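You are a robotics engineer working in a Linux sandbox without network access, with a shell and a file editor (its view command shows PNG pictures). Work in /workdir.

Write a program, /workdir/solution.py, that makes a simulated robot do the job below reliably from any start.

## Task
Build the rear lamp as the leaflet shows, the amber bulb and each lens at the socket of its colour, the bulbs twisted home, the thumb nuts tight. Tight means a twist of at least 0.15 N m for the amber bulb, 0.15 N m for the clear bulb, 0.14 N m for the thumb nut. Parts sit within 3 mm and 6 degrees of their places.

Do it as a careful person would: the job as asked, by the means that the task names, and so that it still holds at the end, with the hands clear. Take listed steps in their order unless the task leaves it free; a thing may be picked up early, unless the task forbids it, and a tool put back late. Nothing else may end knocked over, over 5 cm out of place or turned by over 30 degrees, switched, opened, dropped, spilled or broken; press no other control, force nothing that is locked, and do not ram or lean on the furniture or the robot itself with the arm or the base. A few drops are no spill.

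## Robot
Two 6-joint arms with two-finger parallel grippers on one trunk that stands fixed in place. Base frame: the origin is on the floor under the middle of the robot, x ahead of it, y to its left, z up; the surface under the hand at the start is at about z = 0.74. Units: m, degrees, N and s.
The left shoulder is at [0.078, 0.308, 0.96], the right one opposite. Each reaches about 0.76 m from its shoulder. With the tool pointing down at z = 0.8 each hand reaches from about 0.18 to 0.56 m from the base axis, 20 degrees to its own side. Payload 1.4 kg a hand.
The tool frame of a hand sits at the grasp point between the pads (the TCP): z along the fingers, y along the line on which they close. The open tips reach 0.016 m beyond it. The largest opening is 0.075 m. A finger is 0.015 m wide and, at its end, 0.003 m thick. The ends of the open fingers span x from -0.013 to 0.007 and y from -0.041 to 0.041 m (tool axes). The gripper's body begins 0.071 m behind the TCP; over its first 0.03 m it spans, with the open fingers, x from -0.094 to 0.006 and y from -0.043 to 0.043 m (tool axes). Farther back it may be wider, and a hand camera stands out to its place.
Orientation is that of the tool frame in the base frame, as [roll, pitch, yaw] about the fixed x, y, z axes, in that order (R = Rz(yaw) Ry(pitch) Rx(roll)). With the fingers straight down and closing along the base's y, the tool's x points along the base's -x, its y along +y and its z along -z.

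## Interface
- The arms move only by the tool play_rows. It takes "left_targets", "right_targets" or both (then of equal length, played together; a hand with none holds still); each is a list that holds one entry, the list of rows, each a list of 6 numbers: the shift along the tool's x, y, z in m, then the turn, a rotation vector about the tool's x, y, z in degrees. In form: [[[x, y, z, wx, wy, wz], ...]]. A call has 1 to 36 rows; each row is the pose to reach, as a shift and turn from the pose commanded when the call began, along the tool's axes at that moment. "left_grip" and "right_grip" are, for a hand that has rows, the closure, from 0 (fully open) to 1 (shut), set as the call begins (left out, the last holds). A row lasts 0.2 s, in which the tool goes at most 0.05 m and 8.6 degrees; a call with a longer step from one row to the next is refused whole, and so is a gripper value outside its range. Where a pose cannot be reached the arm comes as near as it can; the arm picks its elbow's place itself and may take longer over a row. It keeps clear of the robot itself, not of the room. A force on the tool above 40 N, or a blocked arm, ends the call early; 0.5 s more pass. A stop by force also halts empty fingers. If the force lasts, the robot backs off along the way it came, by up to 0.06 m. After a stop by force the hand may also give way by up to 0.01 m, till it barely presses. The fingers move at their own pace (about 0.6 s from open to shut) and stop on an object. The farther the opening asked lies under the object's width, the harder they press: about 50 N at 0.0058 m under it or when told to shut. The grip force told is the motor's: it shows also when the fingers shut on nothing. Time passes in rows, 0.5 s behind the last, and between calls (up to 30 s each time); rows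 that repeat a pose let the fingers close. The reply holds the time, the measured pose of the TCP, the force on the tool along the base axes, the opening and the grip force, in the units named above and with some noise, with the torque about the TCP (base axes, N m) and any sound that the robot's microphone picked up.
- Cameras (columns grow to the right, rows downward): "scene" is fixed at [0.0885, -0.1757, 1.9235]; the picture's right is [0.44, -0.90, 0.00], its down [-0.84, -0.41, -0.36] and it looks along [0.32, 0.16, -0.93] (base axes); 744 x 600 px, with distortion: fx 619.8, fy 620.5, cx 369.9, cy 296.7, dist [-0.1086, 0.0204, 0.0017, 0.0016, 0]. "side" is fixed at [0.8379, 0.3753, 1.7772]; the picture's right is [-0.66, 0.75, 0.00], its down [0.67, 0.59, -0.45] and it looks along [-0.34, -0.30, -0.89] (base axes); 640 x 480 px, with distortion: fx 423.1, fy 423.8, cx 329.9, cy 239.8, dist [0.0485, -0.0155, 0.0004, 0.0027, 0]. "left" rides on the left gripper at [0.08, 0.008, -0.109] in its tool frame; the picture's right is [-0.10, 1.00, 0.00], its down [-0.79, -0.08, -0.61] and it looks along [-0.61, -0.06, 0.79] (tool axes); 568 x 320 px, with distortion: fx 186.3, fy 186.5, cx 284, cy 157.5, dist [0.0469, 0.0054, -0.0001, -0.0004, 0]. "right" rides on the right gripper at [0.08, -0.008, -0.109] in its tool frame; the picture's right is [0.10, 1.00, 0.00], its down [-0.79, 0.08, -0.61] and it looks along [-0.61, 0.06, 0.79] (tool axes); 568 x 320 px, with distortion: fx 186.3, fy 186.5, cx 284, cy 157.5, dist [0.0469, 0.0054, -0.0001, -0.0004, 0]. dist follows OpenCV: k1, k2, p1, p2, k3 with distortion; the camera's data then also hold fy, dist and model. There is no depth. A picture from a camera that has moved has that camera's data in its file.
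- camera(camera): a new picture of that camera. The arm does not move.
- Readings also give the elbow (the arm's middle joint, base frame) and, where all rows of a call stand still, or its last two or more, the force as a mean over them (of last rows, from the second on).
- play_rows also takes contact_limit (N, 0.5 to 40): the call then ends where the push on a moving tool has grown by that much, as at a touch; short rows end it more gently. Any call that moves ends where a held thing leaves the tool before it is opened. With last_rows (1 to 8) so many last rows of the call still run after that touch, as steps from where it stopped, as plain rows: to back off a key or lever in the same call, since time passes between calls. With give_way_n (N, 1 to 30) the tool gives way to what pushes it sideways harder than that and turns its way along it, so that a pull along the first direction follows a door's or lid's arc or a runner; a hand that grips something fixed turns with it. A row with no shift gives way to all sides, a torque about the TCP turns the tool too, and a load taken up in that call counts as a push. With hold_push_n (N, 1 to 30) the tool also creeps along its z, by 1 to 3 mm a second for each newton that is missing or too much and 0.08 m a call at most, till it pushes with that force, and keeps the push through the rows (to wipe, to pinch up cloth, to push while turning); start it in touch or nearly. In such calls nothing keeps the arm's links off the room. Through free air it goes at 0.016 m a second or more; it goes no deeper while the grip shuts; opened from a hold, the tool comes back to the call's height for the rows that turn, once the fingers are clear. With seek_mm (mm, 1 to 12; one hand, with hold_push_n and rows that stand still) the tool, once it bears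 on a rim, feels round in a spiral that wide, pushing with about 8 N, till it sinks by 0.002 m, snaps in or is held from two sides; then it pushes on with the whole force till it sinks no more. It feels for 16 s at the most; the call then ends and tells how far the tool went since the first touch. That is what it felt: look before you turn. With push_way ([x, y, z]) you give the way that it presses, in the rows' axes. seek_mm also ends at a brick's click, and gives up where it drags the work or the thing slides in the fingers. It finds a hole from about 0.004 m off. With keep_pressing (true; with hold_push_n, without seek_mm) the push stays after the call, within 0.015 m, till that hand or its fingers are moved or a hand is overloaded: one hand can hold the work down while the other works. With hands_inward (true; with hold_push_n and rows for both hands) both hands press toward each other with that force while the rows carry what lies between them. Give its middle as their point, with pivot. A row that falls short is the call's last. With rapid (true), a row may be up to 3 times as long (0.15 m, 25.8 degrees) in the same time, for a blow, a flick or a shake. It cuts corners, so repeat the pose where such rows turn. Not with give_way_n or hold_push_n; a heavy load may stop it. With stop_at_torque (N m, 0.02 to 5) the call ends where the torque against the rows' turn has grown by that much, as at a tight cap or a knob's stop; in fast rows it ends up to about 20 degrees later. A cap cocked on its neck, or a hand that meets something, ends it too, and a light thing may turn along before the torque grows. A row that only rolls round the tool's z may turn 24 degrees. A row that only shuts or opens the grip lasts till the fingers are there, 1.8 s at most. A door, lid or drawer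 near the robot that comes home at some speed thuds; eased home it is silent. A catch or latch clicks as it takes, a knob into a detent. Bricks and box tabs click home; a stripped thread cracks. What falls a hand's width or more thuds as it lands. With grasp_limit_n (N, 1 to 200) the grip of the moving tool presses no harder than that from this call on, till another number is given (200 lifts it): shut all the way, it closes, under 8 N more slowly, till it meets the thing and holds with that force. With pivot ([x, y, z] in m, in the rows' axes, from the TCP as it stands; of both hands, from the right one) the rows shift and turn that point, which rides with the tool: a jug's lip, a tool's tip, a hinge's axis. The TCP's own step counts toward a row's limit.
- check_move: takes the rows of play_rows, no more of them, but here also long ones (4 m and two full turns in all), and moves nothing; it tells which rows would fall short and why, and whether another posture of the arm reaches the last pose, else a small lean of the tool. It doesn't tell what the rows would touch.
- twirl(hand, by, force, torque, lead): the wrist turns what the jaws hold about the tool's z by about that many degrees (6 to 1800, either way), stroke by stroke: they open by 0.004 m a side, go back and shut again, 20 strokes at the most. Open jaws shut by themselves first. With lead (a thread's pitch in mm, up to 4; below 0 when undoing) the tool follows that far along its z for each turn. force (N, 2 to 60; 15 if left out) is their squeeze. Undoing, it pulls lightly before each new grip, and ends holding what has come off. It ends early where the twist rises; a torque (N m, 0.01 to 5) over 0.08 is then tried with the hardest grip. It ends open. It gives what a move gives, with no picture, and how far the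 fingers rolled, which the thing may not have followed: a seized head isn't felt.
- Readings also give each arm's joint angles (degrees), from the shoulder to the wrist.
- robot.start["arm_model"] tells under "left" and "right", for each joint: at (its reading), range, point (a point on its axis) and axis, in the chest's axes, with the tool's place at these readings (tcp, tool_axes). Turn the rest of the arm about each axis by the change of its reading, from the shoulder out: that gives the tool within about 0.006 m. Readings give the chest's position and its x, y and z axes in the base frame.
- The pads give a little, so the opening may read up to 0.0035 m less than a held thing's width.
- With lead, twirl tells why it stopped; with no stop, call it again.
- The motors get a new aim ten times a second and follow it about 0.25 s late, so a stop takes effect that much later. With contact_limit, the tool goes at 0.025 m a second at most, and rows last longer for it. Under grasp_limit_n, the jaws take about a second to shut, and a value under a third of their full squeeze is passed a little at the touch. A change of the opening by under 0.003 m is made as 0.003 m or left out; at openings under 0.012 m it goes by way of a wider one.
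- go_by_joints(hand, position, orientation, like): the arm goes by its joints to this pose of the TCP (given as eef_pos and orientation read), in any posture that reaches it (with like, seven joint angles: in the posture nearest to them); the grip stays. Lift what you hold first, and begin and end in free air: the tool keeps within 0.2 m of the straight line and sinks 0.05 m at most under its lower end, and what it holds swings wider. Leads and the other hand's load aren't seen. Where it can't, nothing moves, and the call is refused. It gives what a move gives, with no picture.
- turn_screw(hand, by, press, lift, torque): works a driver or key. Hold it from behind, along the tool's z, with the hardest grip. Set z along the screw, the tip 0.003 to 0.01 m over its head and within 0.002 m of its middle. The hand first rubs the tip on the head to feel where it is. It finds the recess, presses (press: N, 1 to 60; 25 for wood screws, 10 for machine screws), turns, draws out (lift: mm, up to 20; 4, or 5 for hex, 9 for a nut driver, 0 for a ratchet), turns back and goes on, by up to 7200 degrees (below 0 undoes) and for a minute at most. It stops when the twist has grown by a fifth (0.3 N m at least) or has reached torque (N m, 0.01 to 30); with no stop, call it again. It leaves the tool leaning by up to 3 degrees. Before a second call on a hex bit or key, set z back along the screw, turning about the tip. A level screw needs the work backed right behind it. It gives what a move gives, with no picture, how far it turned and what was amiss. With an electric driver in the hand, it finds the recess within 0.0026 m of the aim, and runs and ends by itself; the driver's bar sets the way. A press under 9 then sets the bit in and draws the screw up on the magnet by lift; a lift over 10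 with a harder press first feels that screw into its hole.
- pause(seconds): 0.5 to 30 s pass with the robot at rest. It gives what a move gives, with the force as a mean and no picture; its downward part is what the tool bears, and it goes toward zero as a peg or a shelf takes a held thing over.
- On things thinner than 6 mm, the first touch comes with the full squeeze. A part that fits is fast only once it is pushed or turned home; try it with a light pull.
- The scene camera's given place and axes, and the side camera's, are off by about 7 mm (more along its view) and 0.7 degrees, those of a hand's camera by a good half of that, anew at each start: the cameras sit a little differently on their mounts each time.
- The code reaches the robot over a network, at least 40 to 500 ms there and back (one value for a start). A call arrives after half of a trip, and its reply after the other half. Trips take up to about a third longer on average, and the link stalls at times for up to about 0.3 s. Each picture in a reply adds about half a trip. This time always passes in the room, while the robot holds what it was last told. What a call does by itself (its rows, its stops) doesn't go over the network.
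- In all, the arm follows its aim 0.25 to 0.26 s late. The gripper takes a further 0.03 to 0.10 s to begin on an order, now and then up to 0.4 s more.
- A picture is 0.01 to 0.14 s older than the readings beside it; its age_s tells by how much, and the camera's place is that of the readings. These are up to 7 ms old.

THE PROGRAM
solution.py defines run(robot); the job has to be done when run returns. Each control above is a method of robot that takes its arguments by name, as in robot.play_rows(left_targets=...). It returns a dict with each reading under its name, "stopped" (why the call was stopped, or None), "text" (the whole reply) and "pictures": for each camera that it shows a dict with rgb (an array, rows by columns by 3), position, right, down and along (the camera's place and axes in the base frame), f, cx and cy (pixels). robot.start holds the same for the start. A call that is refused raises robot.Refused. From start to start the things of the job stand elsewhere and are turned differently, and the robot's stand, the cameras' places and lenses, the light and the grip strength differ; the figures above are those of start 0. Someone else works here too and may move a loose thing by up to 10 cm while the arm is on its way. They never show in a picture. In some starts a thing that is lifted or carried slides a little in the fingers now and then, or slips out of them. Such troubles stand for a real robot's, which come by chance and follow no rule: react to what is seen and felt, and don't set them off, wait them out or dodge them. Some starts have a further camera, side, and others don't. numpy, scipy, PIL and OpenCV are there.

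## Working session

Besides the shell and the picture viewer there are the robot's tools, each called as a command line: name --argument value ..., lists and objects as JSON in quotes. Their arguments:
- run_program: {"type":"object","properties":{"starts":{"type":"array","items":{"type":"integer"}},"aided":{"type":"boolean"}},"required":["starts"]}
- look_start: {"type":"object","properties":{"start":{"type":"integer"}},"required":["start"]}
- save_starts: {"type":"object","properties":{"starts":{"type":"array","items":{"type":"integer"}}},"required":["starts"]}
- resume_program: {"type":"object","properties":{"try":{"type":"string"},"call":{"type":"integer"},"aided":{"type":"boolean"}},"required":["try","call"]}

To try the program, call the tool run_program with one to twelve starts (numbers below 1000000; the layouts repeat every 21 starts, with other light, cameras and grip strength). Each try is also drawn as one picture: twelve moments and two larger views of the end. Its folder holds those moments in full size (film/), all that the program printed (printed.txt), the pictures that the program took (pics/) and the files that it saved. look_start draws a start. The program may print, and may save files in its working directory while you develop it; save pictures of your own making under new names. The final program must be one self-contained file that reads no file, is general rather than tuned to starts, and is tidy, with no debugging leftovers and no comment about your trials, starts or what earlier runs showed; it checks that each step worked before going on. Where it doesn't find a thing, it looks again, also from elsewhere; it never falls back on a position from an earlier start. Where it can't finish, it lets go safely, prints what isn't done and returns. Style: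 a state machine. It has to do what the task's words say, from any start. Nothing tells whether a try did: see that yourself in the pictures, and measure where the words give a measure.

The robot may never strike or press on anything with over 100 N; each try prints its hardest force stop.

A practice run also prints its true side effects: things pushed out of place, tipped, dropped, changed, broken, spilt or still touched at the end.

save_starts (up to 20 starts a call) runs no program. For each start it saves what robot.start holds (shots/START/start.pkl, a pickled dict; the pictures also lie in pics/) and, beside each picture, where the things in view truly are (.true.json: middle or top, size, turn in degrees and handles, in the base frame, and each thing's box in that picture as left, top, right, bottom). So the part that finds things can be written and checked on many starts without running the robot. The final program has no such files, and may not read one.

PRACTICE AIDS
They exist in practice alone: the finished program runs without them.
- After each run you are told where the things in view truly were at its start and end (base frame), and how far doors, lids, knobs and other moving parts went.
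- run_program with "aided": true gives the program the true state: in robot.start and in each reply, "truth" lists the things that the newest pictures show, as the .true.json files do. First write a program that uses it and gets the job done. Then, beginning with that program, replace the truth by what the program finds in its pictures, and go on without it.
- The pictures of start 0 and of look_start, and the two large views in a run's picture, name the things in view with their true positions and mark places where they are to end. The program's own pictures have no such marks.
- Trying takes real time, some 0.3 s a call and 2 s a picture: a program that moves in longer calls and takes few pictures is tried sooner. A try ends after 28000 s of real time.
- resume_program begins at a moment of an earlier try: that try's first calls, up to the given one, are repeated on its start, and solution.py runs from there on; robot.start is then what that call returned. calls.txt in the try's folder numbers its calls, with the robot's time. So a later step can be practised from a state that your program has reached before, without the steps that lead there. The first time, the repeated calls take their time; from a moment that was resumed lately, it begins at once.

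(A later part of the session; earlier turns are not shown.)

```bash
cd /workdir && grep -n -A14 "slipped" runs/043_start1/log.txt | cut -c1-200 | head -40; grep -n "^[A-Z]" runs/057_start14/log.txt | grep -i "lens\|seal\|bezel" | head -20
```

```text
407:  ** recover: the clear lens slipped out
408-RECOVER clear lens @732 t1375
409-INSPECT housing @733 t1376
410-  !! 734 right hand out of reach, approached as far as the arm can: row 2 (row 2: joint 4 at its end (1 is at the shoulder); short by 0.022 m and 1.0 degrees)
411-  L737 housing 0.71~0.71/467e[-2,11,0]
412-INSPECT clear lens @737 t1381
413-  L739 bezel 0.79/76e[-5,9,-1] | nut? 0.65/28e[-4,10,0] | clear lens? 0.22>0.26/125e[-2,83,1]t180/2
414-  L741 housing? 0.61/449e[-2,11,0] | bezel 0.79/184e[-5,9,-1] | nut? 0.60/38e[-4,10,0] | clear lens? 0.15>0.17/125e[-2,83,1]t180/2
415-  L743 housing? 0.44/318e[-2,11,0] | bezel 0.99/111e[-5,9,-1] | nut 0.98/48e[-4,10,0] | clear lens? 0.18>0.18/85e[-2,83,1]t180/2
416-SURVEY clear lens @743 t1390
417-  survey scene [ 380. -602.  596.] leaflet  | reflector block  | bulb block  | clear lens e[0,19,0]t180/0
418-INSPECT clear lens @745 t1396
419-  L748 nut 1.00/30e[-4,10,0] | clear lens 0.35>0.62/136e[2,4,0]t180/0
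420-FETCH amber lens @748 t1402
421-  pick clear lens [ 512.  -257.5  759. ] right cost 1.1 lean 10 pitch 10 -> [459.5 -12.  775.6]
16:INSPECT red lens @33 t80
26:INSPECT seal @47 t118
31:INSPECT clear lens @59 t162
35:INSPECT amber lens @65 t184
37:INSPECT bezel @67 t187
221:FETCH seal @422 t1009
228:FIT seal @436 t1036
234:CHECK seal @444 t1057
242:CHECK seal @470 t1121
246:FETCH red lens @475 t1127
253:FIT red lens @485 t1144
259:CHECK red lens @493 t1163
263:FETCH amber lens @496 t1167
270:FIT clear lens @506 t1183
276:CHECK clear lens @516 t1207
280:FETCH amber lens @519 t1211
287:FIT amber lens @529 t1228
293:CHECK amber lens @537 t1249
297:FETCH bezel @540 t1253
304:FIT bezel @552 t1272
```

```bash
cd /workdir && ls && wc -l src/*.py
```

```text
__pycache__
a1.py
a2.py
b1.pkl
b1.py
b2.pkl
b2.py
b3.py
b4.py
b5.pkl
b5.py
b6.pkl
b6.py
b6v.py
b7.py
bias.py
build.py
ck
ckl.py
d1.py
e1.pkl
e1.py
e2.py
e3.py
e4.py
e5.py
e6.py
e_1.py
ed.py
ed1.py
exp
f1.py
fw.py
geo.py
k0.py
kin.py
last.sh
lib.py
looks.py
ml.py
ml2.py
mont.py
o1.txt
o2.txt
off.py
pics
pr.py
pr2.py
probe2.pkl
q1.py
q2.py
q3.py
q4.py
r1.py
r2.py
r3.py
r4.py
runs
s1.py
shots
snaps.py
solution.py
src
src_v1
src_v2
src_v3
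src_v4
start0
t1.py
t10.py
t11.py
t12.py
t13.py
t14.py
t15.py
t16.py
t17.py
t18.pkl
t18.py
t19.py
t2.pkl
t2.py
t20.py
t21.py
t22.py
t23.py
t24.py
t25.py
t26.py
t27.py
t28.py
t29.py
t3.pkl
t3.py
t30.py
t31.py
t32.py
t4.pkl
t4.py
t5.py
t6.py
t7.py
t8.py
t9.py
tab.py
tr.sh
v
vis.py
   170 src/p1_geom.py
   214 src/p2_shapes.py
   332 src/p3_vision.py
   277 src/p4_arm.py
    72 src/p4b_survey.py
   333 src/p5a_parts.py
   222 src/p5b_world.py
   225 src/p6a_plan.py
    99 src/p6b_drag.py
   368 src/p7_hands.py
   269 src/p8_job.py
  2581 total
```

```bash
cd /workdir && cat src/p5a_parts.py
```

```text
# ---------------------------------------------------------------- the things of the job

class Status(enum.IntEnum):
    LOST = 0        # its place is unknown
    SPOTTED = 1     # found by its colour and plan
    KNOWN = 2       # its outline was fitted in a picture from nearby
    SEATED = 3      # in the lamp
    DONE = 4        # in the lamp, and checked or turned home


def turns(count, span=2 * np.pi):
    return [rot_z(a) for a in np.arange(count) * span / count]


ALL_ROUND = np.array([pose(R) for R in turns(36)])
END_FOR_END = np.array([pose(R) for R in turns(2)])
SEAT_TOLERANCE = 3.5 * MM

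# A way to hold a part: the tool's pose in the part's frame.
Grip = collections.namedtuple("Grip", "tool cost")
# A way in which a part may lie, with its covariance; the unusual ones must fit better by their handicap.
Stance = collections.namedtuple("Stance", "T cov handicap")


def pinch(point, pitch, depth, yaw=0.0):
    """The tool, leant by pitch degrees, with a point between its pads and depth short of their tips."""
    return pose(pointing_down(yaw, rad(pitch), yaw), point) @ shift(z=depth - FINGER[0, 0])


def pinch_above(point, pitch, yaw=0.0):
    """As pinch, with the lowest corner of the tips at the height of the point."""
    G = pinch(point, pitch, 4 * MM, yaw)
    return shift(z=point[2] - apply(G, TIP)[:, 2].min()) @ G


class Item(Thing):
    """A thing that is looked for on the bench, by its stuff and by its section at a height."""
    stuff, section, raised, least_fit, size_doubt = "other", 0.0, 0.0, 0.55, 1e-4
    headings = turns(45, np.pi)
    doubt = spread(5, 0.3, 0.1, 2)

    def __init__(self, belief, name, shape, extras=()):
        super().__init__(belief, name, shape, extras)
        self.status = Status.LOST

    def resting(self, R, x, y, floor=0.0):
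        """Its pose with the axes R, its middle over x, y and its lowest point at the height floor."""
        p = (x, y, 0) - R @ self.shape.centre
        return pose(R, (p[0], p[1], BENCH + floor - (self.shape.cloud @ R[2]).min()))

    def spot(self, overview, world):
        poses = [self.resting(R, 0, 0, self.raised) for R in self.headings]
        return overview.find(self.stuff, self.shape, poses, self.raised + self.section)

    def stances(self, world):
        return [Stance(self.T, spread(30, 0.1, 0.1, 8), 0.15)]


class Leaflet(Item):
    """A sheet that leans back from its foot."""
    SLOPE = pose(rot_y(rad(-59)))

    def __init__(self, belief):
        super().__init__(belief, "leaflet", LEAFLET_FOOT, [(LEAFLET_SHEET, self.SLOPE @ shift(LEAFLET_SHEET.half[0]))])

    def spot(self, overview, world):
        across, up = np.linspace(-0.2, 0.2, 9), (0.008, 0.04, 0.1, 0.17, 0.25)
        sheet = apply(self.SLOPE, [(s, y, 0) for s in up for y in across])
        beside = apply(self.SLOPE, [(s, y, 0) for s in up[:4] for y in (-0.225, 0.225)])
        before = np.array([(-0.01, y, 0) for y in across])
        front, right, left = world.edges
        best, reach = np.array([front + 0.45, (right + left) / 2, 0]), np.array([0.25, 0.45, rad(24)])
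        for counts in ((37, 61, 13), (11, 11, 9)):
            places = best + reach * np.stack(np.meshgrid(*[np.linspace(-1, 1, n) for n in counts]), -1).reshape(-1, 3)
            inside, *outside = (overview.mean(self.stuff, P, places) for P in (sheet, beside, before))
            scores = inside - np.mean(outside, 0)
            best, reach = places[scores.argmax()], reach * 3 / counts
        return scores.max(), on_bench(*best)


class Block(Item):
    stuff, section = "wood", 6 * MM


class Rest(Item):
    """The rack that a plate lies on at the start."""

    def __init__(self, belief, plate):
        super().__init__(belief, f"rest of the {plate.name}", REST_SPINE,
                         [(REST_BAR, shift(x)) for x in (-0.115, -0.037, 0.037, 0.115)])
        self.status = Status.KNOWN
        self.lay_under(plate)

    def lay_under(self, plate):
        self.put(shift(z=-plate.raised) @ plate.T, spread(0.1, 0.1, 0.01, 0.01))


class Housing(Item):
    stuff, section = "black", 20 * MM

    def __init__(self, belief):
        glands = [(GLAND, spin @ shift(0.108, 0.047, 0.004)) for spin in END_FOR_END]
        super().__init__(belief, "housing", HOUSING,
                         glands + [(SOCKET, shift(x)) for x in SOCKETS] + [(STUD, shift(x)) for x in STUDS])
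        self.sockets, self.fitted = {}, []

    @property
    def least_fit(self):
        """Plates and lenses have play in their seats, so the outline of the whole fits less well."""
        return 0.45 if any(isinstance(part, Plate) for part in self.fitted) else 0.55

    def features(self):
        plates = [part for part in self.fitted if isinstance(part, Plate)]
        fitted = [(part.shape, part.local) for part in self.fitted if part not in plates[:-1]]
        if plates:
            return [(SEALED.get(shape, shape), offset) for shape, offset in self.pieces()[:1] + fitted]
        return self.pieces() + [(FITTED.get(shape, shape), offset) for shape, offset in fitted]

    def spot(self, overview, world):
        top = next((plate for plate in (world.bezel, world.seal) if plate.parent is self), None)
        if top is None:
            score, T = super().spot(overview, world)
        else:
            poses = [on_bench(0, 0, heading(R[:, 0]), top.seat) for R in self.headings]
            score, T = overview.find(top.stuff, top.shape, poses, top.seat + top.section)
            T = shift(z=-top.seat) @ T
        return score, T @ END_FOR_END[int(T[:3, 0] @ self.T[:3, 0] < 0)]

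    def is_under(self, part):
        return (np.abs(apply(inv(self.T), part.middle())[:2]) < self.shape.half).all()

    def read_sockets(self, view):
        """Tells the colour of each socket, if the picture shows all three."""
        rings = [apply(self.T, circle(9.3 * MM, 26.5 * MM, 0, x)[:, :3]) for x in SOCKETS]
        if all(view.shows(ring).mean() > 0.7 for ring in rings):
            pixels = [np.round(view.project(ring[view.shows(ring)])).astype(int) for ring in rings]
            r, g, b = np.log([view.rgb[u[:, 1], u[:, 0]].mean(0) + 4 for u in pixels]).T
            clear = np.argmin(r - b)
            red, amber = sorted({0, 1, 2} - {clear}, key=lambda i: g[i] - b[i])
            self.sockets = {"amber": SOCKETS[amber], "red": SOCKETS[red], "clear": SOCKETS[clear]}


class Part(Item):
    """A loose part of the lamp. Heights are those of its foot over the bench, when it is over its seat: it hovers
    for a last look, is caught at the mouth if it is off, which is felt for at the probes, and is aimed down to aim.
    presses are points to rub it in by."""
    headings, spins = turns(1), ALL_ROUND
    side_tilt, side_handicap, swivel, details = None, 0.15, 2, []
    presses, rub, most_nudges, catch = (), 0.0, 0, 2.5 * MM
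    in_hand, in_seat = spread(1.2, 0.8, 1.5, 1.5), spread(0.8, 0.6, 1, 0.1)
    seat_x, most_turn, turned, nudges, misses, moves, pressed = 0.0, 0, 0.0, 0, 0, 0, False

    def features(self):
        return self.pieces() + [(shape, np.eye(4)) for shape in self.details]

    def may_be_rubbed(self):
        return self.nudges < self.most_nudges

    def over_seat(self, housing, height, x=None):
        return housing.T @ shift(self.seat_x if x is None else x, 0, height)

    def at_release(self, housing, x=None):
        return self.over_seat(housing, max(self.seat, self.aim) + 3 * MM, x)

    def upright(self, x, y, floor=0.0):
        return self.resting(np.eye(3), x, y, floor)

    def on_side(self, x, y, count, floor=0.0):
        return [self.resting(R @ rot_y(rad(self.side_tilt)), x, y, floor) for R in turns(count)]

    def stance(self, T, cov, handicap):
        carry = lever(T[:3, 3] - apply(T, self.shape.centre))
        return Stance(T, carry @ cov @ carry.T, handicap)

    def stances(self, world):
        x, y, _ = self.middle()
        floors = world.floors(self)
        found = [self.stance(self.upright(x, y, floor), spread(7, 0.3, 0.2, 0.1), 0.03) for floor in floors]
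        if world.may_lean(self):
            found.append(self.stance(self.upright(x, y, floors[-1]), spread(7, 5, 9, 0.1), 0.1))
        if self.side_tilt:
            found += [self.stance(T, spread(7, 1, 3, 12), self.side_handicap)
                      for floor in floors for T in self.on_side(x, y, 12, floor)]
        return found

    def stances_at_seats(self, world):
        """In each seat nearby, and caught on its way in."""
        found = []
        for x in world.seats(self):
            seat = self.over_seat(world.housing, self.seat, x)
            if norm(seat[:2, 3] - self.middle()[:2]) < 0.04:
                lean = min(15, deg(8 * MM / self.shape.radius))
                found += [Stance(seat, self.in_seat, 0.0), self.stance(shift(z=0.01) @ seat, spread(4, 7, lean, 1), 0.1)]
        return found

    def set_downs(self, x, y):
        return [self.upright(x, y)]


class Reflector(Part):
    stuff, section, details, least_fit = "chrome", 26 * MM, [REFLECTOR_WALL], 0.48
    side_tilt, side_handicap = 62.5, 0.05
    grips = [Grip(pinch_above((0, 0, 21.5 * MM), p), (p / 30) ** 2) for p in range(-45, 66, 5)]
    widths, opening, release, force = (46 * MM, 57 * MM), 68 * MM, 63 * MM, 50
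    seat, hover, mouth, aim = 8 * MM, 40 * MM, 26.5 * MM, 7 * MM

    def __init__(self, belief):
        super().__init__(belief, "reflector", REFLECTOR)


class Bulb(Part):
    side_tilt, size_doubt = 82, 0.05
    grips = [Grip(pinch((0, 0, GLOBE), p, 6 * MM), (p / 50) ** 2) for p in range(-130, 131, 5)]
    widths, opening, release, force = (20 * MM, 28 * MM), 40 * MM, 36 * MM, 30
    seat, hover, mouth, aim = 13 * MM, 36 * MM, 26.5 * MM, 10 * MM
    in_hand, probes = spread(1.2, 0.8, 1.2, 4), (19.5 * MM, 14.5 * MM)
    easy_turn, most_turn, turn_opening = 40, 260, 38 * MM

    def __init__(self, belief, colour):
        super().__init__(belief, f"{colour} bulb", BULB[colour])
        self.colour, self.details = colour, BULB_CAP[colour]
        self.stuff = "amber" if colour == "amber" else "grey"

    def spot(self, overview, world):
        found = [overview.find(self.stuff, self.shape, self.on_side(0, 0, 24), 11 * MM)]
        holes = world.bulb_holes()
        if len(holes):
            found.append(overview.find(self.stuff, self.shape, [self.upright(0, 0, 4 * MM)], 4 * MM + GLOBE,
                                       lambda P: norm(P[..., None, :2] - holes, axis=-1).min(-1) < 7 * MM))
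        return max(found, key=lambda option: option[0])

    def stances(self, world):
        x, y, _ = self.middle()
        found = [self.stance(T, spread(6, 0.4, 0.7, 12), 0.03)
                 for floor in world.floors(self) for T in self.on_side(x, y, 12, floor)]
        return found + [self.stance(self.upright(*hole, 4 * MM), spread(2.5, 1, 2, 0.1), 0.0)
                        for hole in world.bulb_holes() if norm(hole - (x, y)) < 0.035]

    def stances_at_seats(self, world):
        """Also fallen over in a reflector."""
        fallen = pose(rot_y(rad(44)), (12 * MM, 0, 43 * MM)) @ pose(p=-self.shape.centre)
        sockets = [world.housing.T @ shift(x) for x in SOCKETS]
        return super().stances_at_seats(world) + [
            self.stance(T @ pose(R) @ fallen, spread(2, 1.5, 4, 12), 0.0)
            for T in sockets if norm(T[:2, 3] - self.middle()[:2]) < 0.04 for R in turns(12)]

    def set_downs(self, x, y):
        return self.on_side(x, y, 8)

    def turn_grip(self, pitch, yaw):
        return pinch((0, 0, self.seat + GLOBE), pitch, 6.5 * MM, yaw)


class Lens(Part):
    section = 18 * MM
    grips = [Grip(pinch_above((0, 0, 11 * MM), p), (p / 30) ** 2) for p in range(-20, 56, 5)]
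    widths, opening, release, force = (52 * MM, 62 * MM), 73 * MM, 67 * MM, 25
    seat, hover, mouth, aim = 32 * MM, 52 * MM, 40 * MM, 30 * MM
    presses, rub, most_nudges, probes = [(0, 0, 38 * MM)], 6 * MM, 3, (33 * MM,)

    def __init__(self, belief, colour):
        super().__init__(belief, f"{colour} lens", LENS[colour])
        self.colour = self.stuff = colour


class Nut(Part):
    stuff, section, size_doubt = "black", 9 * MM, 0.03
    side_tilt, side_handicap, swivel = 90, 0.05, 0.5
    grips = [Grip(pinch_above((0, 0, 4 * MM), p), min((p / 18) ** 2, 8)) for p in range(-10, 91, 5)]
    widths, opening, release, force = (15 * MM, 22 * MM), 36 * MM, 30 * MM, 30
    seat, hover, mouth, aim = 48 * MM, 56 * MM, 49 * MM, 44 * MM
    in_hand, probes, catch = spread(1.5, 0.4, 0.7, 0.7), (44 * MM,), 1 * MM
    easy_turn, most_turn, turn_opening = 1800, 3400, 32 * MM

    def __init__(self, belief):
        super().__init__(belief, "thumb nut", NUT)

    def set_downs(self, x, y):
        return [self.upright(x, y)] + (self.on_side(x, y, 4) if tilt_of(self.T) > rad(45) else [])

    def turn_grip(self, pitch, yaw):
        return pinch_above((0, 0, self.seat - min(self.turned / 360, 6) * MM + 5 * MM), pitch, yaw)


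class Plate(Part):
    """Is held by the web between two holes, and drops the last of its way, as the fingers cannot follow."""
    headings, spins, raised = Item.headings, END_FOR_END, 17 * MM
    in_hand, in_seat = spread(1.5, 1, 1.5, 1.5), spread(0.8, 0.4, 0.08, 0.3)
    rub, most_nudges = 10 * MM, 16

    @staticmethod
    def web_grips(thickness):
        """The tips reach 6 mm under the plate, and the fingers cross it midway on the web."""
        grips, depth = [], 6 * MM + thickness / 2
        edges = np.vstack([np.linspace(TIP[0], TIP[1], 40), np.linspace(TIP[0], (FINGER_FRONT, 0, -0.01), 40),
                           np.linspace(TIP[1], (FINGER[3, 1], 0, FINGER[3, 0]), 40)])
        for pitch, yaw in itertools.product(range(-30, 61, 3), (np.pi / 2, -np.pi / 2)):
            G = pinch_above((PITCH / 2 * MM, 0, -6 * MM), pitch, yaw)
            P = apply(G, edges)
            across = P[np.abs(P[:, 2] - P[:, 2].min() - depth) < 0.5 * MM, 1]
            grips.append(Grip(shift(y=-(across.min() + across.max()) / 2) @ G, (pitch / 30) ** 2))
        return grips

    def stances(self, world):
        x, y, _ = self.middle()
        R = rot_z(heading(self.T[:3, 0]))
        return [Stance(self.resting(R, x, y, self.raised), spread(25, 0.3, 0.2, 8), 0.1),
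                Stance(self.T, spread(15, 10, 5, 8), 0.15)]

    def set_downs(self, x, y):
        return []


class Seal(Plate):
    stuff, section, grips = "blue", 1 * MM, Plate.web_grips(SEAL.height)
    widths, opening, release, force = (14 * MM, 29 * MM), 36 * MM, 27 * MM, 25
    seat, hover, mouth, aim = 30 * MM, 66 * MM, 49 * MM, 47 * MM
    presses, probes = [(x * MM, 0, SEAL.height) for x in (-PITCH / 2, PITCH / 2)], (47 * MM,)

    def __init__(self, belief):
        super().__init__(belief, "seal", SEAL)


class Bezel(Plate):
    stuff, section, grips = "grey", 4 * MM, Plate.web_grips(BEZEL.height)
    widths, opening, release, force = (10 * MM, 25 * MM), 30 * MM, 20 * MM, 40
    seat, hover, mouth, aim = 36 * MM, 80 * MM, 70 * MM, 65 * MM
    presses, probes = [(x * MM, 0, BEZEL.height) for x in (-118, 118)], (65 * MM,)

    def __init__(self, belief):
        super().__init__(belief, "bezel", BEZEL)
```

```bash
cd /workdir && cat src/p5b_world.py src/p6a_plan.py
```

```text
# ---------------------------------------------------------------- the world as known

class World:
    """Both arms, the cameras and all things, kept up to date by pictures."""

    def __init__(self, robot):
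        self.belief = belief = Belief()
        self.arms = [Arm(robot, hand, belief) for hand in HANDS]
        self.cameras = [FixedCamera(robot, name, belief) for name in ("scene", "side") if name in robot.start["pictures"]]
        self.housing, self.seal, self.bezel = Housing(belief), Seal(belief), Bezel(belief)
        self.leaflet = Leaflet(belief)
        self.blocks = [Block(belief, "reflector block", REFLECTOR_BLOCK, [(PEG, shift(x)) for x in (-0.08, 0, 0.08)]),
                       Block(belief, "bulb block", BULB_BLOCK)]
        self.lenses = [Lens(belief, colour) for colour in ("red", "amber", "clear")]
        self.reflectors = [Reflector(belief) for _ in SOCKETS]
        self.nuts = [Nut(belief) for _ in STUDS]
        self.bulbs = [Bulb(belief, colour) for colour in ("amber", "clear", "clear")]
        self.small_parts = self.lenses + self.reflectors + self.nuts + self.bulbs
        self.items = [self.leaflet, self.housing, self.seal, self.bezel] + self.blocks + self.small_parts
        self.rests, self.false_hits, self.mishaps, self.edges = {}, [], [], None

    def things(self, *ignore):
        """All things whose place is known, at least roughly."""
        return [t for t in self.items + list(self.rests.values()) if t.status > Status.LOST and t not in ignore]

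    def seats(self, part):
        """The free places along the housing that a part may go to."""
        sockets = self.housing.sockets
        if not sockets:
            return []
        if isinstance(part, Plate):
            return [0.0]
        if isinstance(part, Lens) or isinstance(part, Bulb) and part.colour == "amber":
            return [sockets[part.colour]]
        places = STUDS if isinstance(part, Nut) else [sockets["red"], sockets["clear"]] if isinstance(part, Bulb) else SOCKETS
        taken = [t.seat_x for t in self.small_parts if type(t) is type(part) and t.status >= Status.SEATED]
        return [x for x in places if x not in taken]

    def tick_off(self, part):
        part.status = Status.DONE
        if not part.most_turn:
            self.housing.fitted.append(part)

    @staticmethod
    def doubt(part, for_good=False):
        """A part may not be in its seat after all, and has to be looked for."""
        part.put(part.T, spread(5, 3, 3, 3))
        part.status, part.nudges = Status.SPOTTED, 4 if for_good else part.nudges + 1

    def notice_seated(self, part):
        """Takes a part that is found in a free seat, or near enough to be rubbed in, as seated, unless that was in vain."""
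        near = 0.025 if part.may_be_rubbed() else SEAT_TOLERANCE
        for x in self.seats(part) if part.nudges < max(4, part.most_nudges) else ():
            seat = part.over_seat(self.housing, part.seat, x)
            d = gap(seat, part.T)
            if max(norm(d[:2]), d[2], -d[2] - 7 * MM, tilt_of(part.T) * part.shape.radius) < near:
                part.put(seat, part.in_seat, self.housing)
                part.seat_x, part.status = x, Status.SEATED

    def bulb_holes(self):
        block = self.blocks[1]
        holes = apply(block.T, [(x, 0, 0) for x, _ in block.shape.holes])[:, :2]
        return holes if block.status > Status.LOST else holes[:0]

    def floors(self, part):
        """The heights of the bench and of the broad things that a part may be lying on."""
        below = [t for t in self.things(part, self.leaflet) if isinstance(t.shape, Slab)
                 and (np.abs(apply(inv(t.T), part.middle())[:2]) < t.shape.half + 0.015).all()]
        return [0.0] + sorted(t.T[2, 3] + t.shape.height - BENCH for t in below)[-1:]

    def may_lean(self, part):
        """Whether a broad thing is near enough for the part to lean on it."""
        foot = (part.middle() * (1, 1, 0) + UP * (BENCH + 4 * MM))[None]
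        return any(shape.distance(apply(inv(A), foot))[0] < part.shape.r.max() + 3 * MM
                   for t in self.things(part) if isinstance(t.shape, Slab) for shape, A in t.placed())

    # Finding things in the whole picture

    def survey(self, eye):
        """Looks for all lost things in one picture of a fixed camera or a hand."""
        view = self.picture(eye)
        overview = Overview(view)
        if eye is self.cameras[0]:
            self.edges = overview.bench_edges()
        front, right, left = self.edges
        overview.cover([(x, y, BENCH) for x in (front + 3 * MM, Overview.FAR) for y in (right + 6 * MM, left - 6 * MM)],
                       0, inside=False)
        for P in [P for arm in self.arms if eye in self.cameras for P in arm.bulk()]:
            overview.cover(P)
        for thing in self.things():
            self.rule_out(overview, thing)
        for least, item in itertools.product((0.48, 0.28), self.items):
            if item.status == Status.LOST:
                self.spot(eye, overview, item, least if item in self.small_parts else 0.3)

    def spot(self, eye, overview, item, least):
        free = overview.free
        for name, P in self.false_hits:
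            if name == item.name:
                overview.cover(P)
        if item is self.blocks[1] and self.blocks[0].status > Status.LOST:
            overview.cover(self.blocks[0].cloud())
        score, T = item.spot(overview, self)
        overview.free = free
        if score < least:
            return
        item.put(T, item.doubt + spread(60, 0, 0, 0))
        sight = unit(T[:3, 3] - overview.view.T[:3, 3])
        information = np.zeros((6, 6))
        information[:3, :3] = (np.eye(3) - np.outer(sight, sight)) / (3 * MM) ** 2
        self.take_in(eye, overview.view, item, Sighting(T, information))
        item.status = Status.SPOTTED
        self.rule_out(overview, item)

    def rule_out(self, overview, thing):
        """Keeps the search for other things off this one. Parts may stand on the blocks, so these stay open."""
        if not isinstance(thing, Block):
            P = thing.cloud()
            P = np.vstack([P, P * (1, 1, 0) + UP * BENCH]) if isinstance(thing.shape, Slab) else P
            overview.cover(P, 4 if isinstance(thing.shape, Slab) else 2)

    # Fitting outlines

    def picture(self, eye):
        """A picture in which the camera's own gripper is marked as blind."""
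        view = eye.picture()
        if eye in self.arms:
            for sign in (1, -1):
                for near, far in itertools.pairwise(apply(eye.T, finger_corners(eye.width, sign))):
                    view.blank(np.vstack([near, far]), 3)
            view.blank(apply(eye.T, box((-94, 7), (-50, 50), (-100, -70))), 5)
        return view

    def apparent(self, eye, thing):
        carry = lever(thing.T[:3, 3] - eye.camera(eye.errors)[:3, 3])
        return thing.blocks() + [(eye, -carry @ eye.jacobian(eye.camera))]

    def unsure_ways(self, part, other):
        """The level ways, as columns, in which a part's place by another thing is least and most sure."""
        carry = lever(part.T[:3, 3] - other.T[:3, 3])
        cov = self.belief.expected(part.blocks() + [(owner, -carry @ block) for owner, block in other.blocks()])
        ways = np.linalg.eigh(cov[:2, :2])[1][:, ::-1]
        return ways * np.sign(ways.sum(0))

    def sight(self, arm, view, thing, stance=None):
        """Fits a thing to the picture, where it is expected or in the given stance."""
        view.T = arm.camera(arm.errors)
        cov = self.belief.expected(self.apparent(arm, thing))
        own = self.housing.fitted if thing is self.housing else []
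        others = [piece for t in self.things(thing, *own) for piece in t.placed()]
        T, cov = (thing.T, cov) if stance is None else (stance.T, cov + stance.cov)
        return locate(view, thing.features(), T, cov, others, thing.size_doubt)

    def take_in(self, eye, view, thing, sighting):
        seen = inv(view.T) @ sighting.T
        self.belief.learn(self.apparent(eye, thing), lambda: gap(thing.T, eye.camera(eye.errors) @ seen),
                          sighting.information)

    def observe(self, arm, view, thing, stances=(), sure=0.8):
        """Takes in the stance that fits best, the expected one first. Tells whether any fitted."""
        best, chosen = self.sight(arm, view, thing), None
        at_rest = thing in self.small_parts and thing.status == Status.KNOWN and thing.parent is None
        merit = 1.25 * best.evidence(thing.least_fit - 0.1) if at_rest else best.evidence(thing.least_fit)
        for stance in () if best.good(sure) else stances:
            sighting = self.sight(arm, view, thing, stance)
            evidence = sighting.evidence(thing.least_fit, stance.handicap)
            if evidence > max(merit, LEAST_EVIDENCE) and self.has_room(thing, sighting.T):
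                best, chosen, merit = sighting, stance, evidence
        if merit <= 0:
            return False
        if chosen is not None:
            thing.put(chosen.T, chosen.cov + spread(3, 0, 0, 0), thing.parent)
        self.take_in(arm, view, thing, best)
        return True

    def has_room(self, thing, T):
        """Whether a small part could be at T without sticking in a thing whose place is well known."""
        P = apply(T, thing.shape.cloud)
        solids = [piece for t in self.things(thing) if t.status >= Status.KNOWN for piece in t.placed()]
        return thing not in self.small_parts or all(shape.distance(apply(inv(A), P)).min() > -4 * MM for shape, A in solids)

    def landmarks(self, view):
        """The things that help to tell where the hand is, broad ones first."""
        return [t for t in [self.housing, self.bezel, self.seal] + self.lenses + self.reflectors + self.nuts
                if t.status == Status.KNOWN and t.parent is None
                and norm(t.middle() - view.T[:3, 3]) < 0.28 + t.shape.radius and view.shows(t.cloud()).mean() > 0.35]

    def look(self, arm, *leave):
        """Takes a hand picture and learns from the landmarks in it, but for the given things."""
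        view = self.picture(arm)
        for thing in self.landmarks(view):
            if thing not in leave:
                sighting = self.sight(arm, view, thing)
                if sighting.good(thing.least_fit + 0.15, 20):
                    self.take_in(arm, view, thing, sighting)
        return view

    def identify(self, arm, view, item):
        """Finds out how a thing lies that is about where it is believed to be."""
        sure = 0.8 if item.status >= Status.KNOWN else 0.9
        stances = item.stances(self) + (item.stances_at_seats(self) if isinstance(item, Part) else [])
        if not self.observe(arm, view, item, stances, sure):
            return False
        item.status = Status.KNOWN
        if isinstance(item, Part):
            self.notice_seated(item)
        if item is self.housing and not item.sockets:
            view.T = arm.camera(arm.errors)
            item.read_sockets(view)
        return True

    def learn_mount(self, arm):
        """Tells from the outline of the open fingers how the camera sits on the hand."""
        view = arm.picture()
        fingers = Thing(self.belief, "fingers", Fingers())
        fingers.put(arm.T, spread(0.2, 0.4, 0.1, 0.1), arm)
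        sighting = locate(view, fingers.pieces(), fingers.T, self.belief.expected(self.apparent(arm, fingers)))
        if sighting.good(0.6, 60):
            self.take_in(arm, view, fingers, sighting)
        return sighting.good(0.6, 60)


# ---------------------------------------------------------------- planning the hands' work

RAISE = rad([0, -10, 0, 10, 0, 0])
FOLDED = rad([0, 5, 95, 80, 0, 0])
UNSTRETCHED = rad([0, 0, 12, 0, 0, 0])
HOPELESS = 18
# The corner of the robot's own deck, and balls about the hand (place in the tool frame, radius) that must clear it.
DECK = np.array([0.154, 0.45, 0.852])
HAND_BALLS = np.array([(-44, 0, -166, 65), (-44, 0, -120, 70), (-44, 50, -85, 60), (-44, -50, -85, 60),
                       (85, 0, -118, 48), (0, 40, 0, 46), (0, -40, 0, 46)]) * MM

# How a part gets from one pose to another: the spin leaves it alike, and the grip is laid on that.
Transfer = collections.namedtuple("Transfer", "cost arm grip spin opening goal")


def posture_cost(arm, T, spare=rad(4)):
    """Grows as the posture for a tool pose, true or as read, nears the end of a joint or the deck; infinite beyond."""
    q, true = arm.reading_for(T), inverse(arm.hand, T)
    room = np.minimum(np.minimum(q, true) - JOINT_LOW - UNSTRETCHED, JOINT_HIGH - np.maximum(q, true))
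    cost = (np.maximum(1 - room / rad(20), 0) ** 2).sum(-1) * 2.5 + 0.05 * q[..., 5] ** 2
    balls = np.swapaxes(T[..., :3, :3] @ HAND_BALLS[:, :3].T + T[..., :3, 3:], -1, -2)
    balls[..., 1] = np.abs(balls[..., 1])
    deck = (norm(np.maximum(balls - DECK, 0), axis=-1) - HAND_BALLS[:, 3]).min(-1)
    return np.where((room.min(-1) > spare) & (deck > -0.01), cost + 4 * ramp(deck, 0.025, -0.01), np.inf)


def sight_slope(arm, T):
    """The upward part of the way from a hand's camera to its fingertips; a flat view tells little of distances."""
    return T[..., 2, :3] @ -unit(arm.mount[:3, 3])


def outward(arm, T):
    return unit((T[..., :3, 3] - ARM_BASE[arm.hand]) * (1, 1, 0))


def clumsiness(arm, T):
    """A cost on tool poses that are bad for fine work: with a flat view, or with no reach to spare."""
    farther = T.copy()
    farther[..., :3, 3] += 0.015 * outward(arm, T)
    return 7 * ramp(sight_slope(arm, T), -0.42, -0.12) + 5 * np.isinf(posture_cost(arm, farther, 0))


class Floor:
    """A map of how far each point of the bench lies from the given sets of points."""
    STEP, CORNER, SIZE = 4 * MM, np.array([0.0, -0.9]), (275, 450)

    def __init__(self, clouds):
        empty = np.ones(self.SIZE, np.uint8)
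        for P in clouds:
            cv2.fillConvexPoly(empty, cv2.convexHull(self.cells(P)[:, ::-1].astype(np.int32)), 0)
        self.distance = cv2.distanceTransform(empty, cv2.DIST_L2, 5) * self.STEP

    def cells(self, P):
        return np.clip(np.round((P[..., :2] - self.CORNER) / self.STEP).astype(int), 0, np.array(self.SIZE) - 1)

    def room(self, P):
        i = self.cells(P)
        return self.distance[i[..., 0], i[..., 1]]


class Holds:
    """The least cost of each arm and grip on a part at one pose. Crowding is added only where it comes to matter."""

    def __init__(self, planner, part, T, at_seat=False):
        self.planner, self.T, self.spin = planner, T, {}
        self.opening = part.release if at_seat or planner.lenient else part.opening
        self.poses = T @ part.spins @ np.array([grip.tool for grip in part.grips])[:, None]
        self.strain = np.array([planner.strain(arm, self.poses) + planner.shyness(arm, self.poses)
                                + (clumsiness(arm, self.poses) if at_seat else 0) for arm in planner.world.arms])
        self.cost = self.strain.min(-1)

    def work_out(self, hold):
        if hold not in self.spin:
            self.cost[hold], self.spin[hold] = self.planner.roomiest(self.poses[hold[1]], self.strain[hold], self.opening)


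class Planner:
    """Finds grips and ways that the arms can reach, and that keep clear of all things but the ignored ones.
    Plans keep a margin, which a lenient planner uses up when a part sits in the fingers otherwise than planned."""

    def __init__(self, world, *ignore, lenient=False):
        self.world, self.things, self.lenient = world, world.things(*ignore), lenient
        self.slack, self.spare = (3 * MM, 0.0) if lenient else (0.0, rad(4))
        self.solids = [(shape, inv(A), apply(A, shape.centre), apply(A, shape.cloud)[:, 2].max())
                       for thing in self.things for shape, A in thing.placed()]

    def clearance(self, P, enough=0.02):
        least = min(enough, P[:, 2].min() - BENCH)
        middle = P.mean(0)
        extent = norm(P - middle, axis=1).max()
        for shape, to_shape, centre, top in self.solids:
            if norm(centre - middle) < extent + shape.radius + least:
                near = P[P[:, 2] < top + least]
                if len(near):
                    least = min(least, shape.distance(apply(to_shape, near)).min())
        return least

    def crowding(self, T, opening):
        """Grows as the gripper at T nears things; infinite if it would touch."""
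        cloud = gripper_cloud(round(opening / MM))
        ends = cloud[:, 2] > -0.02
        tips = self.clearance(apply(T, cloud[ends]))
        rest = self.clearance(apply(T, cloud[~ends])) if tips + self.slack > 0.5 * MM else 0
        return np.exp(-tips / (3 * MM)) * 3 + np.exp(-rest / (6 * MM)) * 6 if rest + self.slack > 5 * MM else np.inf

    def strain(self, arm, poses):
        """The cost of coming straight down to each of the tool's poses; a flat view of the fingertips adds to it."""
        cost = np.maximum(*(posture_cost(arm, shift(z=z) @ poses, self.spare) for z in (0, 0.05)))
        cost = cost + 4 * ramp(sight_slope(arm, poses), -0.15, 0.2)
        return np.where(poses[..., 2, 2] < -0.3, cost, np.inf)

    def shyness(self, arm, poses):
        """A cost on poses like those in which this arm has met with trouble."""
        return sum(3 * np.exp(-(norm(poses[..., :3, 3] - T[:3, 3], axis=-1) / 0.08) ** 2
                              - (norm(poses[..., :3, :3] - T[:3, :3], axis=(-2, -1)) / 0.5) ** 2)
                   for unlucky, T in self.world.mishaps if unlucky is arm)

    def roomiest(self, poses, strain, opening):
        """The least sum of strain and crowding among the tool's poses, and its index."""
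        best = (np.inf, 0)
        for i in np.argsort(strain):
            if strain[i] >= min(best[0], HOPELESS):
                break
            best = min(best, (strain[i] + self.crowding(poses[i], opening), i))
        return best

    def cheapest(self, arm, poses, opening):
        return self.roomiest(poses, self.strain(arm, poses) + self.shyness(arm, poses), opening)

    def join(self, part, start, goal, limit):
        """The cheapest way to carry a part between two sets of holds in one grip, or None."""
        while True:
            costs = start.cost + goal.cost + [grip.cost for grip in part.grips]
            hold = np.unravel_index(costs.argmin(), costs.shape)
            if costs[hold] >= limit:
                return None
            if hold in start.spin and hold in goal.spin:
                arm, grip, spin = self.world.arms[hold[0]], part.grips[hold[1]], part.spins[start.spin[hold]]
                return Transfer(costs[hold], arm, grip, spin, start.opening, goal.T)
            (goal if hold in start.spin else start).work_out(hold)

    def transfer(self, part, goal, limit=HOPELESS):
        return self.join(part, Holds(self, part, part.T), Holds(self, part, goal, at_seat=True), limit)

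    def free_spots(self, part, keep_out=()):
        """Places where a part may be put down, each with its cost, handy and roomy ones first."""
        front, right, left = self.world.edges
        P = np.stack(np.meshgrid(np.arange(front + 0.05, 0.66, 0.01), np.arange(right + 0.06, left - 0.06, 0.01)), -1)
        P = P.reshape(-1, 2)
        room = Floor([t.cloud() for t in self.things] + list(keep_out)).room(P) - part.shape.radius
        reach = np.min([norm(P - base[:2], axis=1) for base in ARM_BASE.values()], 0)
        cost = np.where(room > 8 * MM, 5 * np.exp(-room / (15 * MM)), np.inf) + 2 * ramp(P[:, 0] - front, 0.09, 0.04)
        rank, found = cost + 20 * np.maximum(reach - 0.44, 0), []
        while rank.min() < np.inf and len(found) < 30:
            i = rank.argmin()
            found.append((cost[i], P[i]))
            rank[norm(P - P[i], axis=1) < 0.055] = np.inf
        return found

    def relay(self, part, goal=None, keep_out=(), onward=HOPELESS):
        """The cheapest way to put a part down at a free spot from which it can go on to the goal for less than the
        cost onward, or None."""
        start, end = Holds(self, part, part.T), goal is not None and Holds(self, part, goal, at_seat=True)
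        if not self.join(part, start, start, 2 * HOPELESS) or end and not self.join(part, end, end, 2 * onward):
            return None
        best, limit = None, 2 * HOPELESS
        for cost, (x, y) in self.free_spots(part, keep_out):
            for T in part.set_downs(x, y):
                between, left = Holds(self, part, T), limit - cost - 3 * norm(part.middle()[:2] - (x, y))
                second = self.join(part, between, end or between, min(left, onward))
                first = second and self.join(part, start, between, min(left - second.cost, HOPELESS))
                if first:
                    best, limit = first, limit - left + first.cost + second.cost
        return best

    def viewpoint(self, point, distance, turn=0.0, arms=None):
        """An arm and a tool pose from which its camera has a good view of a point."""
        options = []
        for arm in arms or self.world.arms:
            towards = heading(point - ARM_BASE[arm.hand])
            for lean, more, share in itertools.product((0, 15, 30, 45), (0, 0.04, 0.1, 0.2), (1, 0.5)):
                T = pose(pointing_down(towards + turn * share, rad(lean), towards), point) @ shift(z=-distance - more)
                options.append((posture_cost(arm, T) + (lean / 35) ** 2 + 40 * more + (1 - share)
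                                + 3 * norm(point - ARM_BASE[arm.hand]), arm, T))
        for cost, arm, T in sorted(options, key=lambda option: option[0]):
            if cost < np.inf and self.clearance(apply(T, gripper_cloud(75)), 0.03) >= min(0.03, distance / 4):
                return arm, T
        raise Trouble("there is no good view")

    def stroke(self, part, axis):
        """An arm, a pitch and the yaws between which it can best turn a part about an upright axis."""
        best = (0, None)
        for pitch, arm in itertools.product((0, 8, 15, 25), self.world.arms):
            yaws = heading(axis[:3, 3] - ARM_BASE[arm.hand]) + rad(np.arange(110, -111, -10))
            poses = np.array([axis @ part.turn_grip(pitch, yaw) for yaw in yaws])
            strain = self.strain(arm, poses)
            able = [s < 1.5 and self.crowding(T, part.turn_opening) < 3 for s, T in zip(strain, poses)]
            for works, run in itertools.groupby(range(len(yaws)), able.__getitem__):
                run = list(run)
                merit = (len(run) - 2) / (1 + pitch / 15) / (1 + strain[run].mean()) if works else 0
                if merit > best[0]:
                    best = merit, (arm, pitch, yaws[run[0]], yaws[run[-1]])
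        return best[1]

    def route(self, arm, goal):
        """Postures that lead to the readings goal over all things."""
        cloud = gripper_cloud(round(arm.width / MM))
        if arm.held:
            cloud = np.vstack([cloud, apply(inv(arm.T), arm.held.cloud())])

        def room(q):
            return self.clearance(apply(arm.tool_at(q), cloud), 0.025)

        wanted, tried = min(room(arm.q), room(goal)) - 3 * MM, []
        for k in (0, 0.5, 1, 1.5, 2.2, 3):
            stops = [np.clip(q + k * RAISE, JOINT_LOW, JOINT_HIGH) for q in (arm.q, goal)] * (k > 0)
            stops = [arm.q] + stops + [goal]
            rooms = [room(a + t * (b - a)) - (wanted if norm(b - a) < 0.5 else max(wanted, 0.02 * np.sin(np.pi * t)))
                     for a, b in itertools.pairwise(stops) for t in np.linspace(0, 1, int(norm(b - a) / 0.07) + 2)]
            tried.append((min(rooms), stops[1:]))
            if min(rooms) >= 0:
                break
        return max(tried, key=lambda way: way[0])[1]
```

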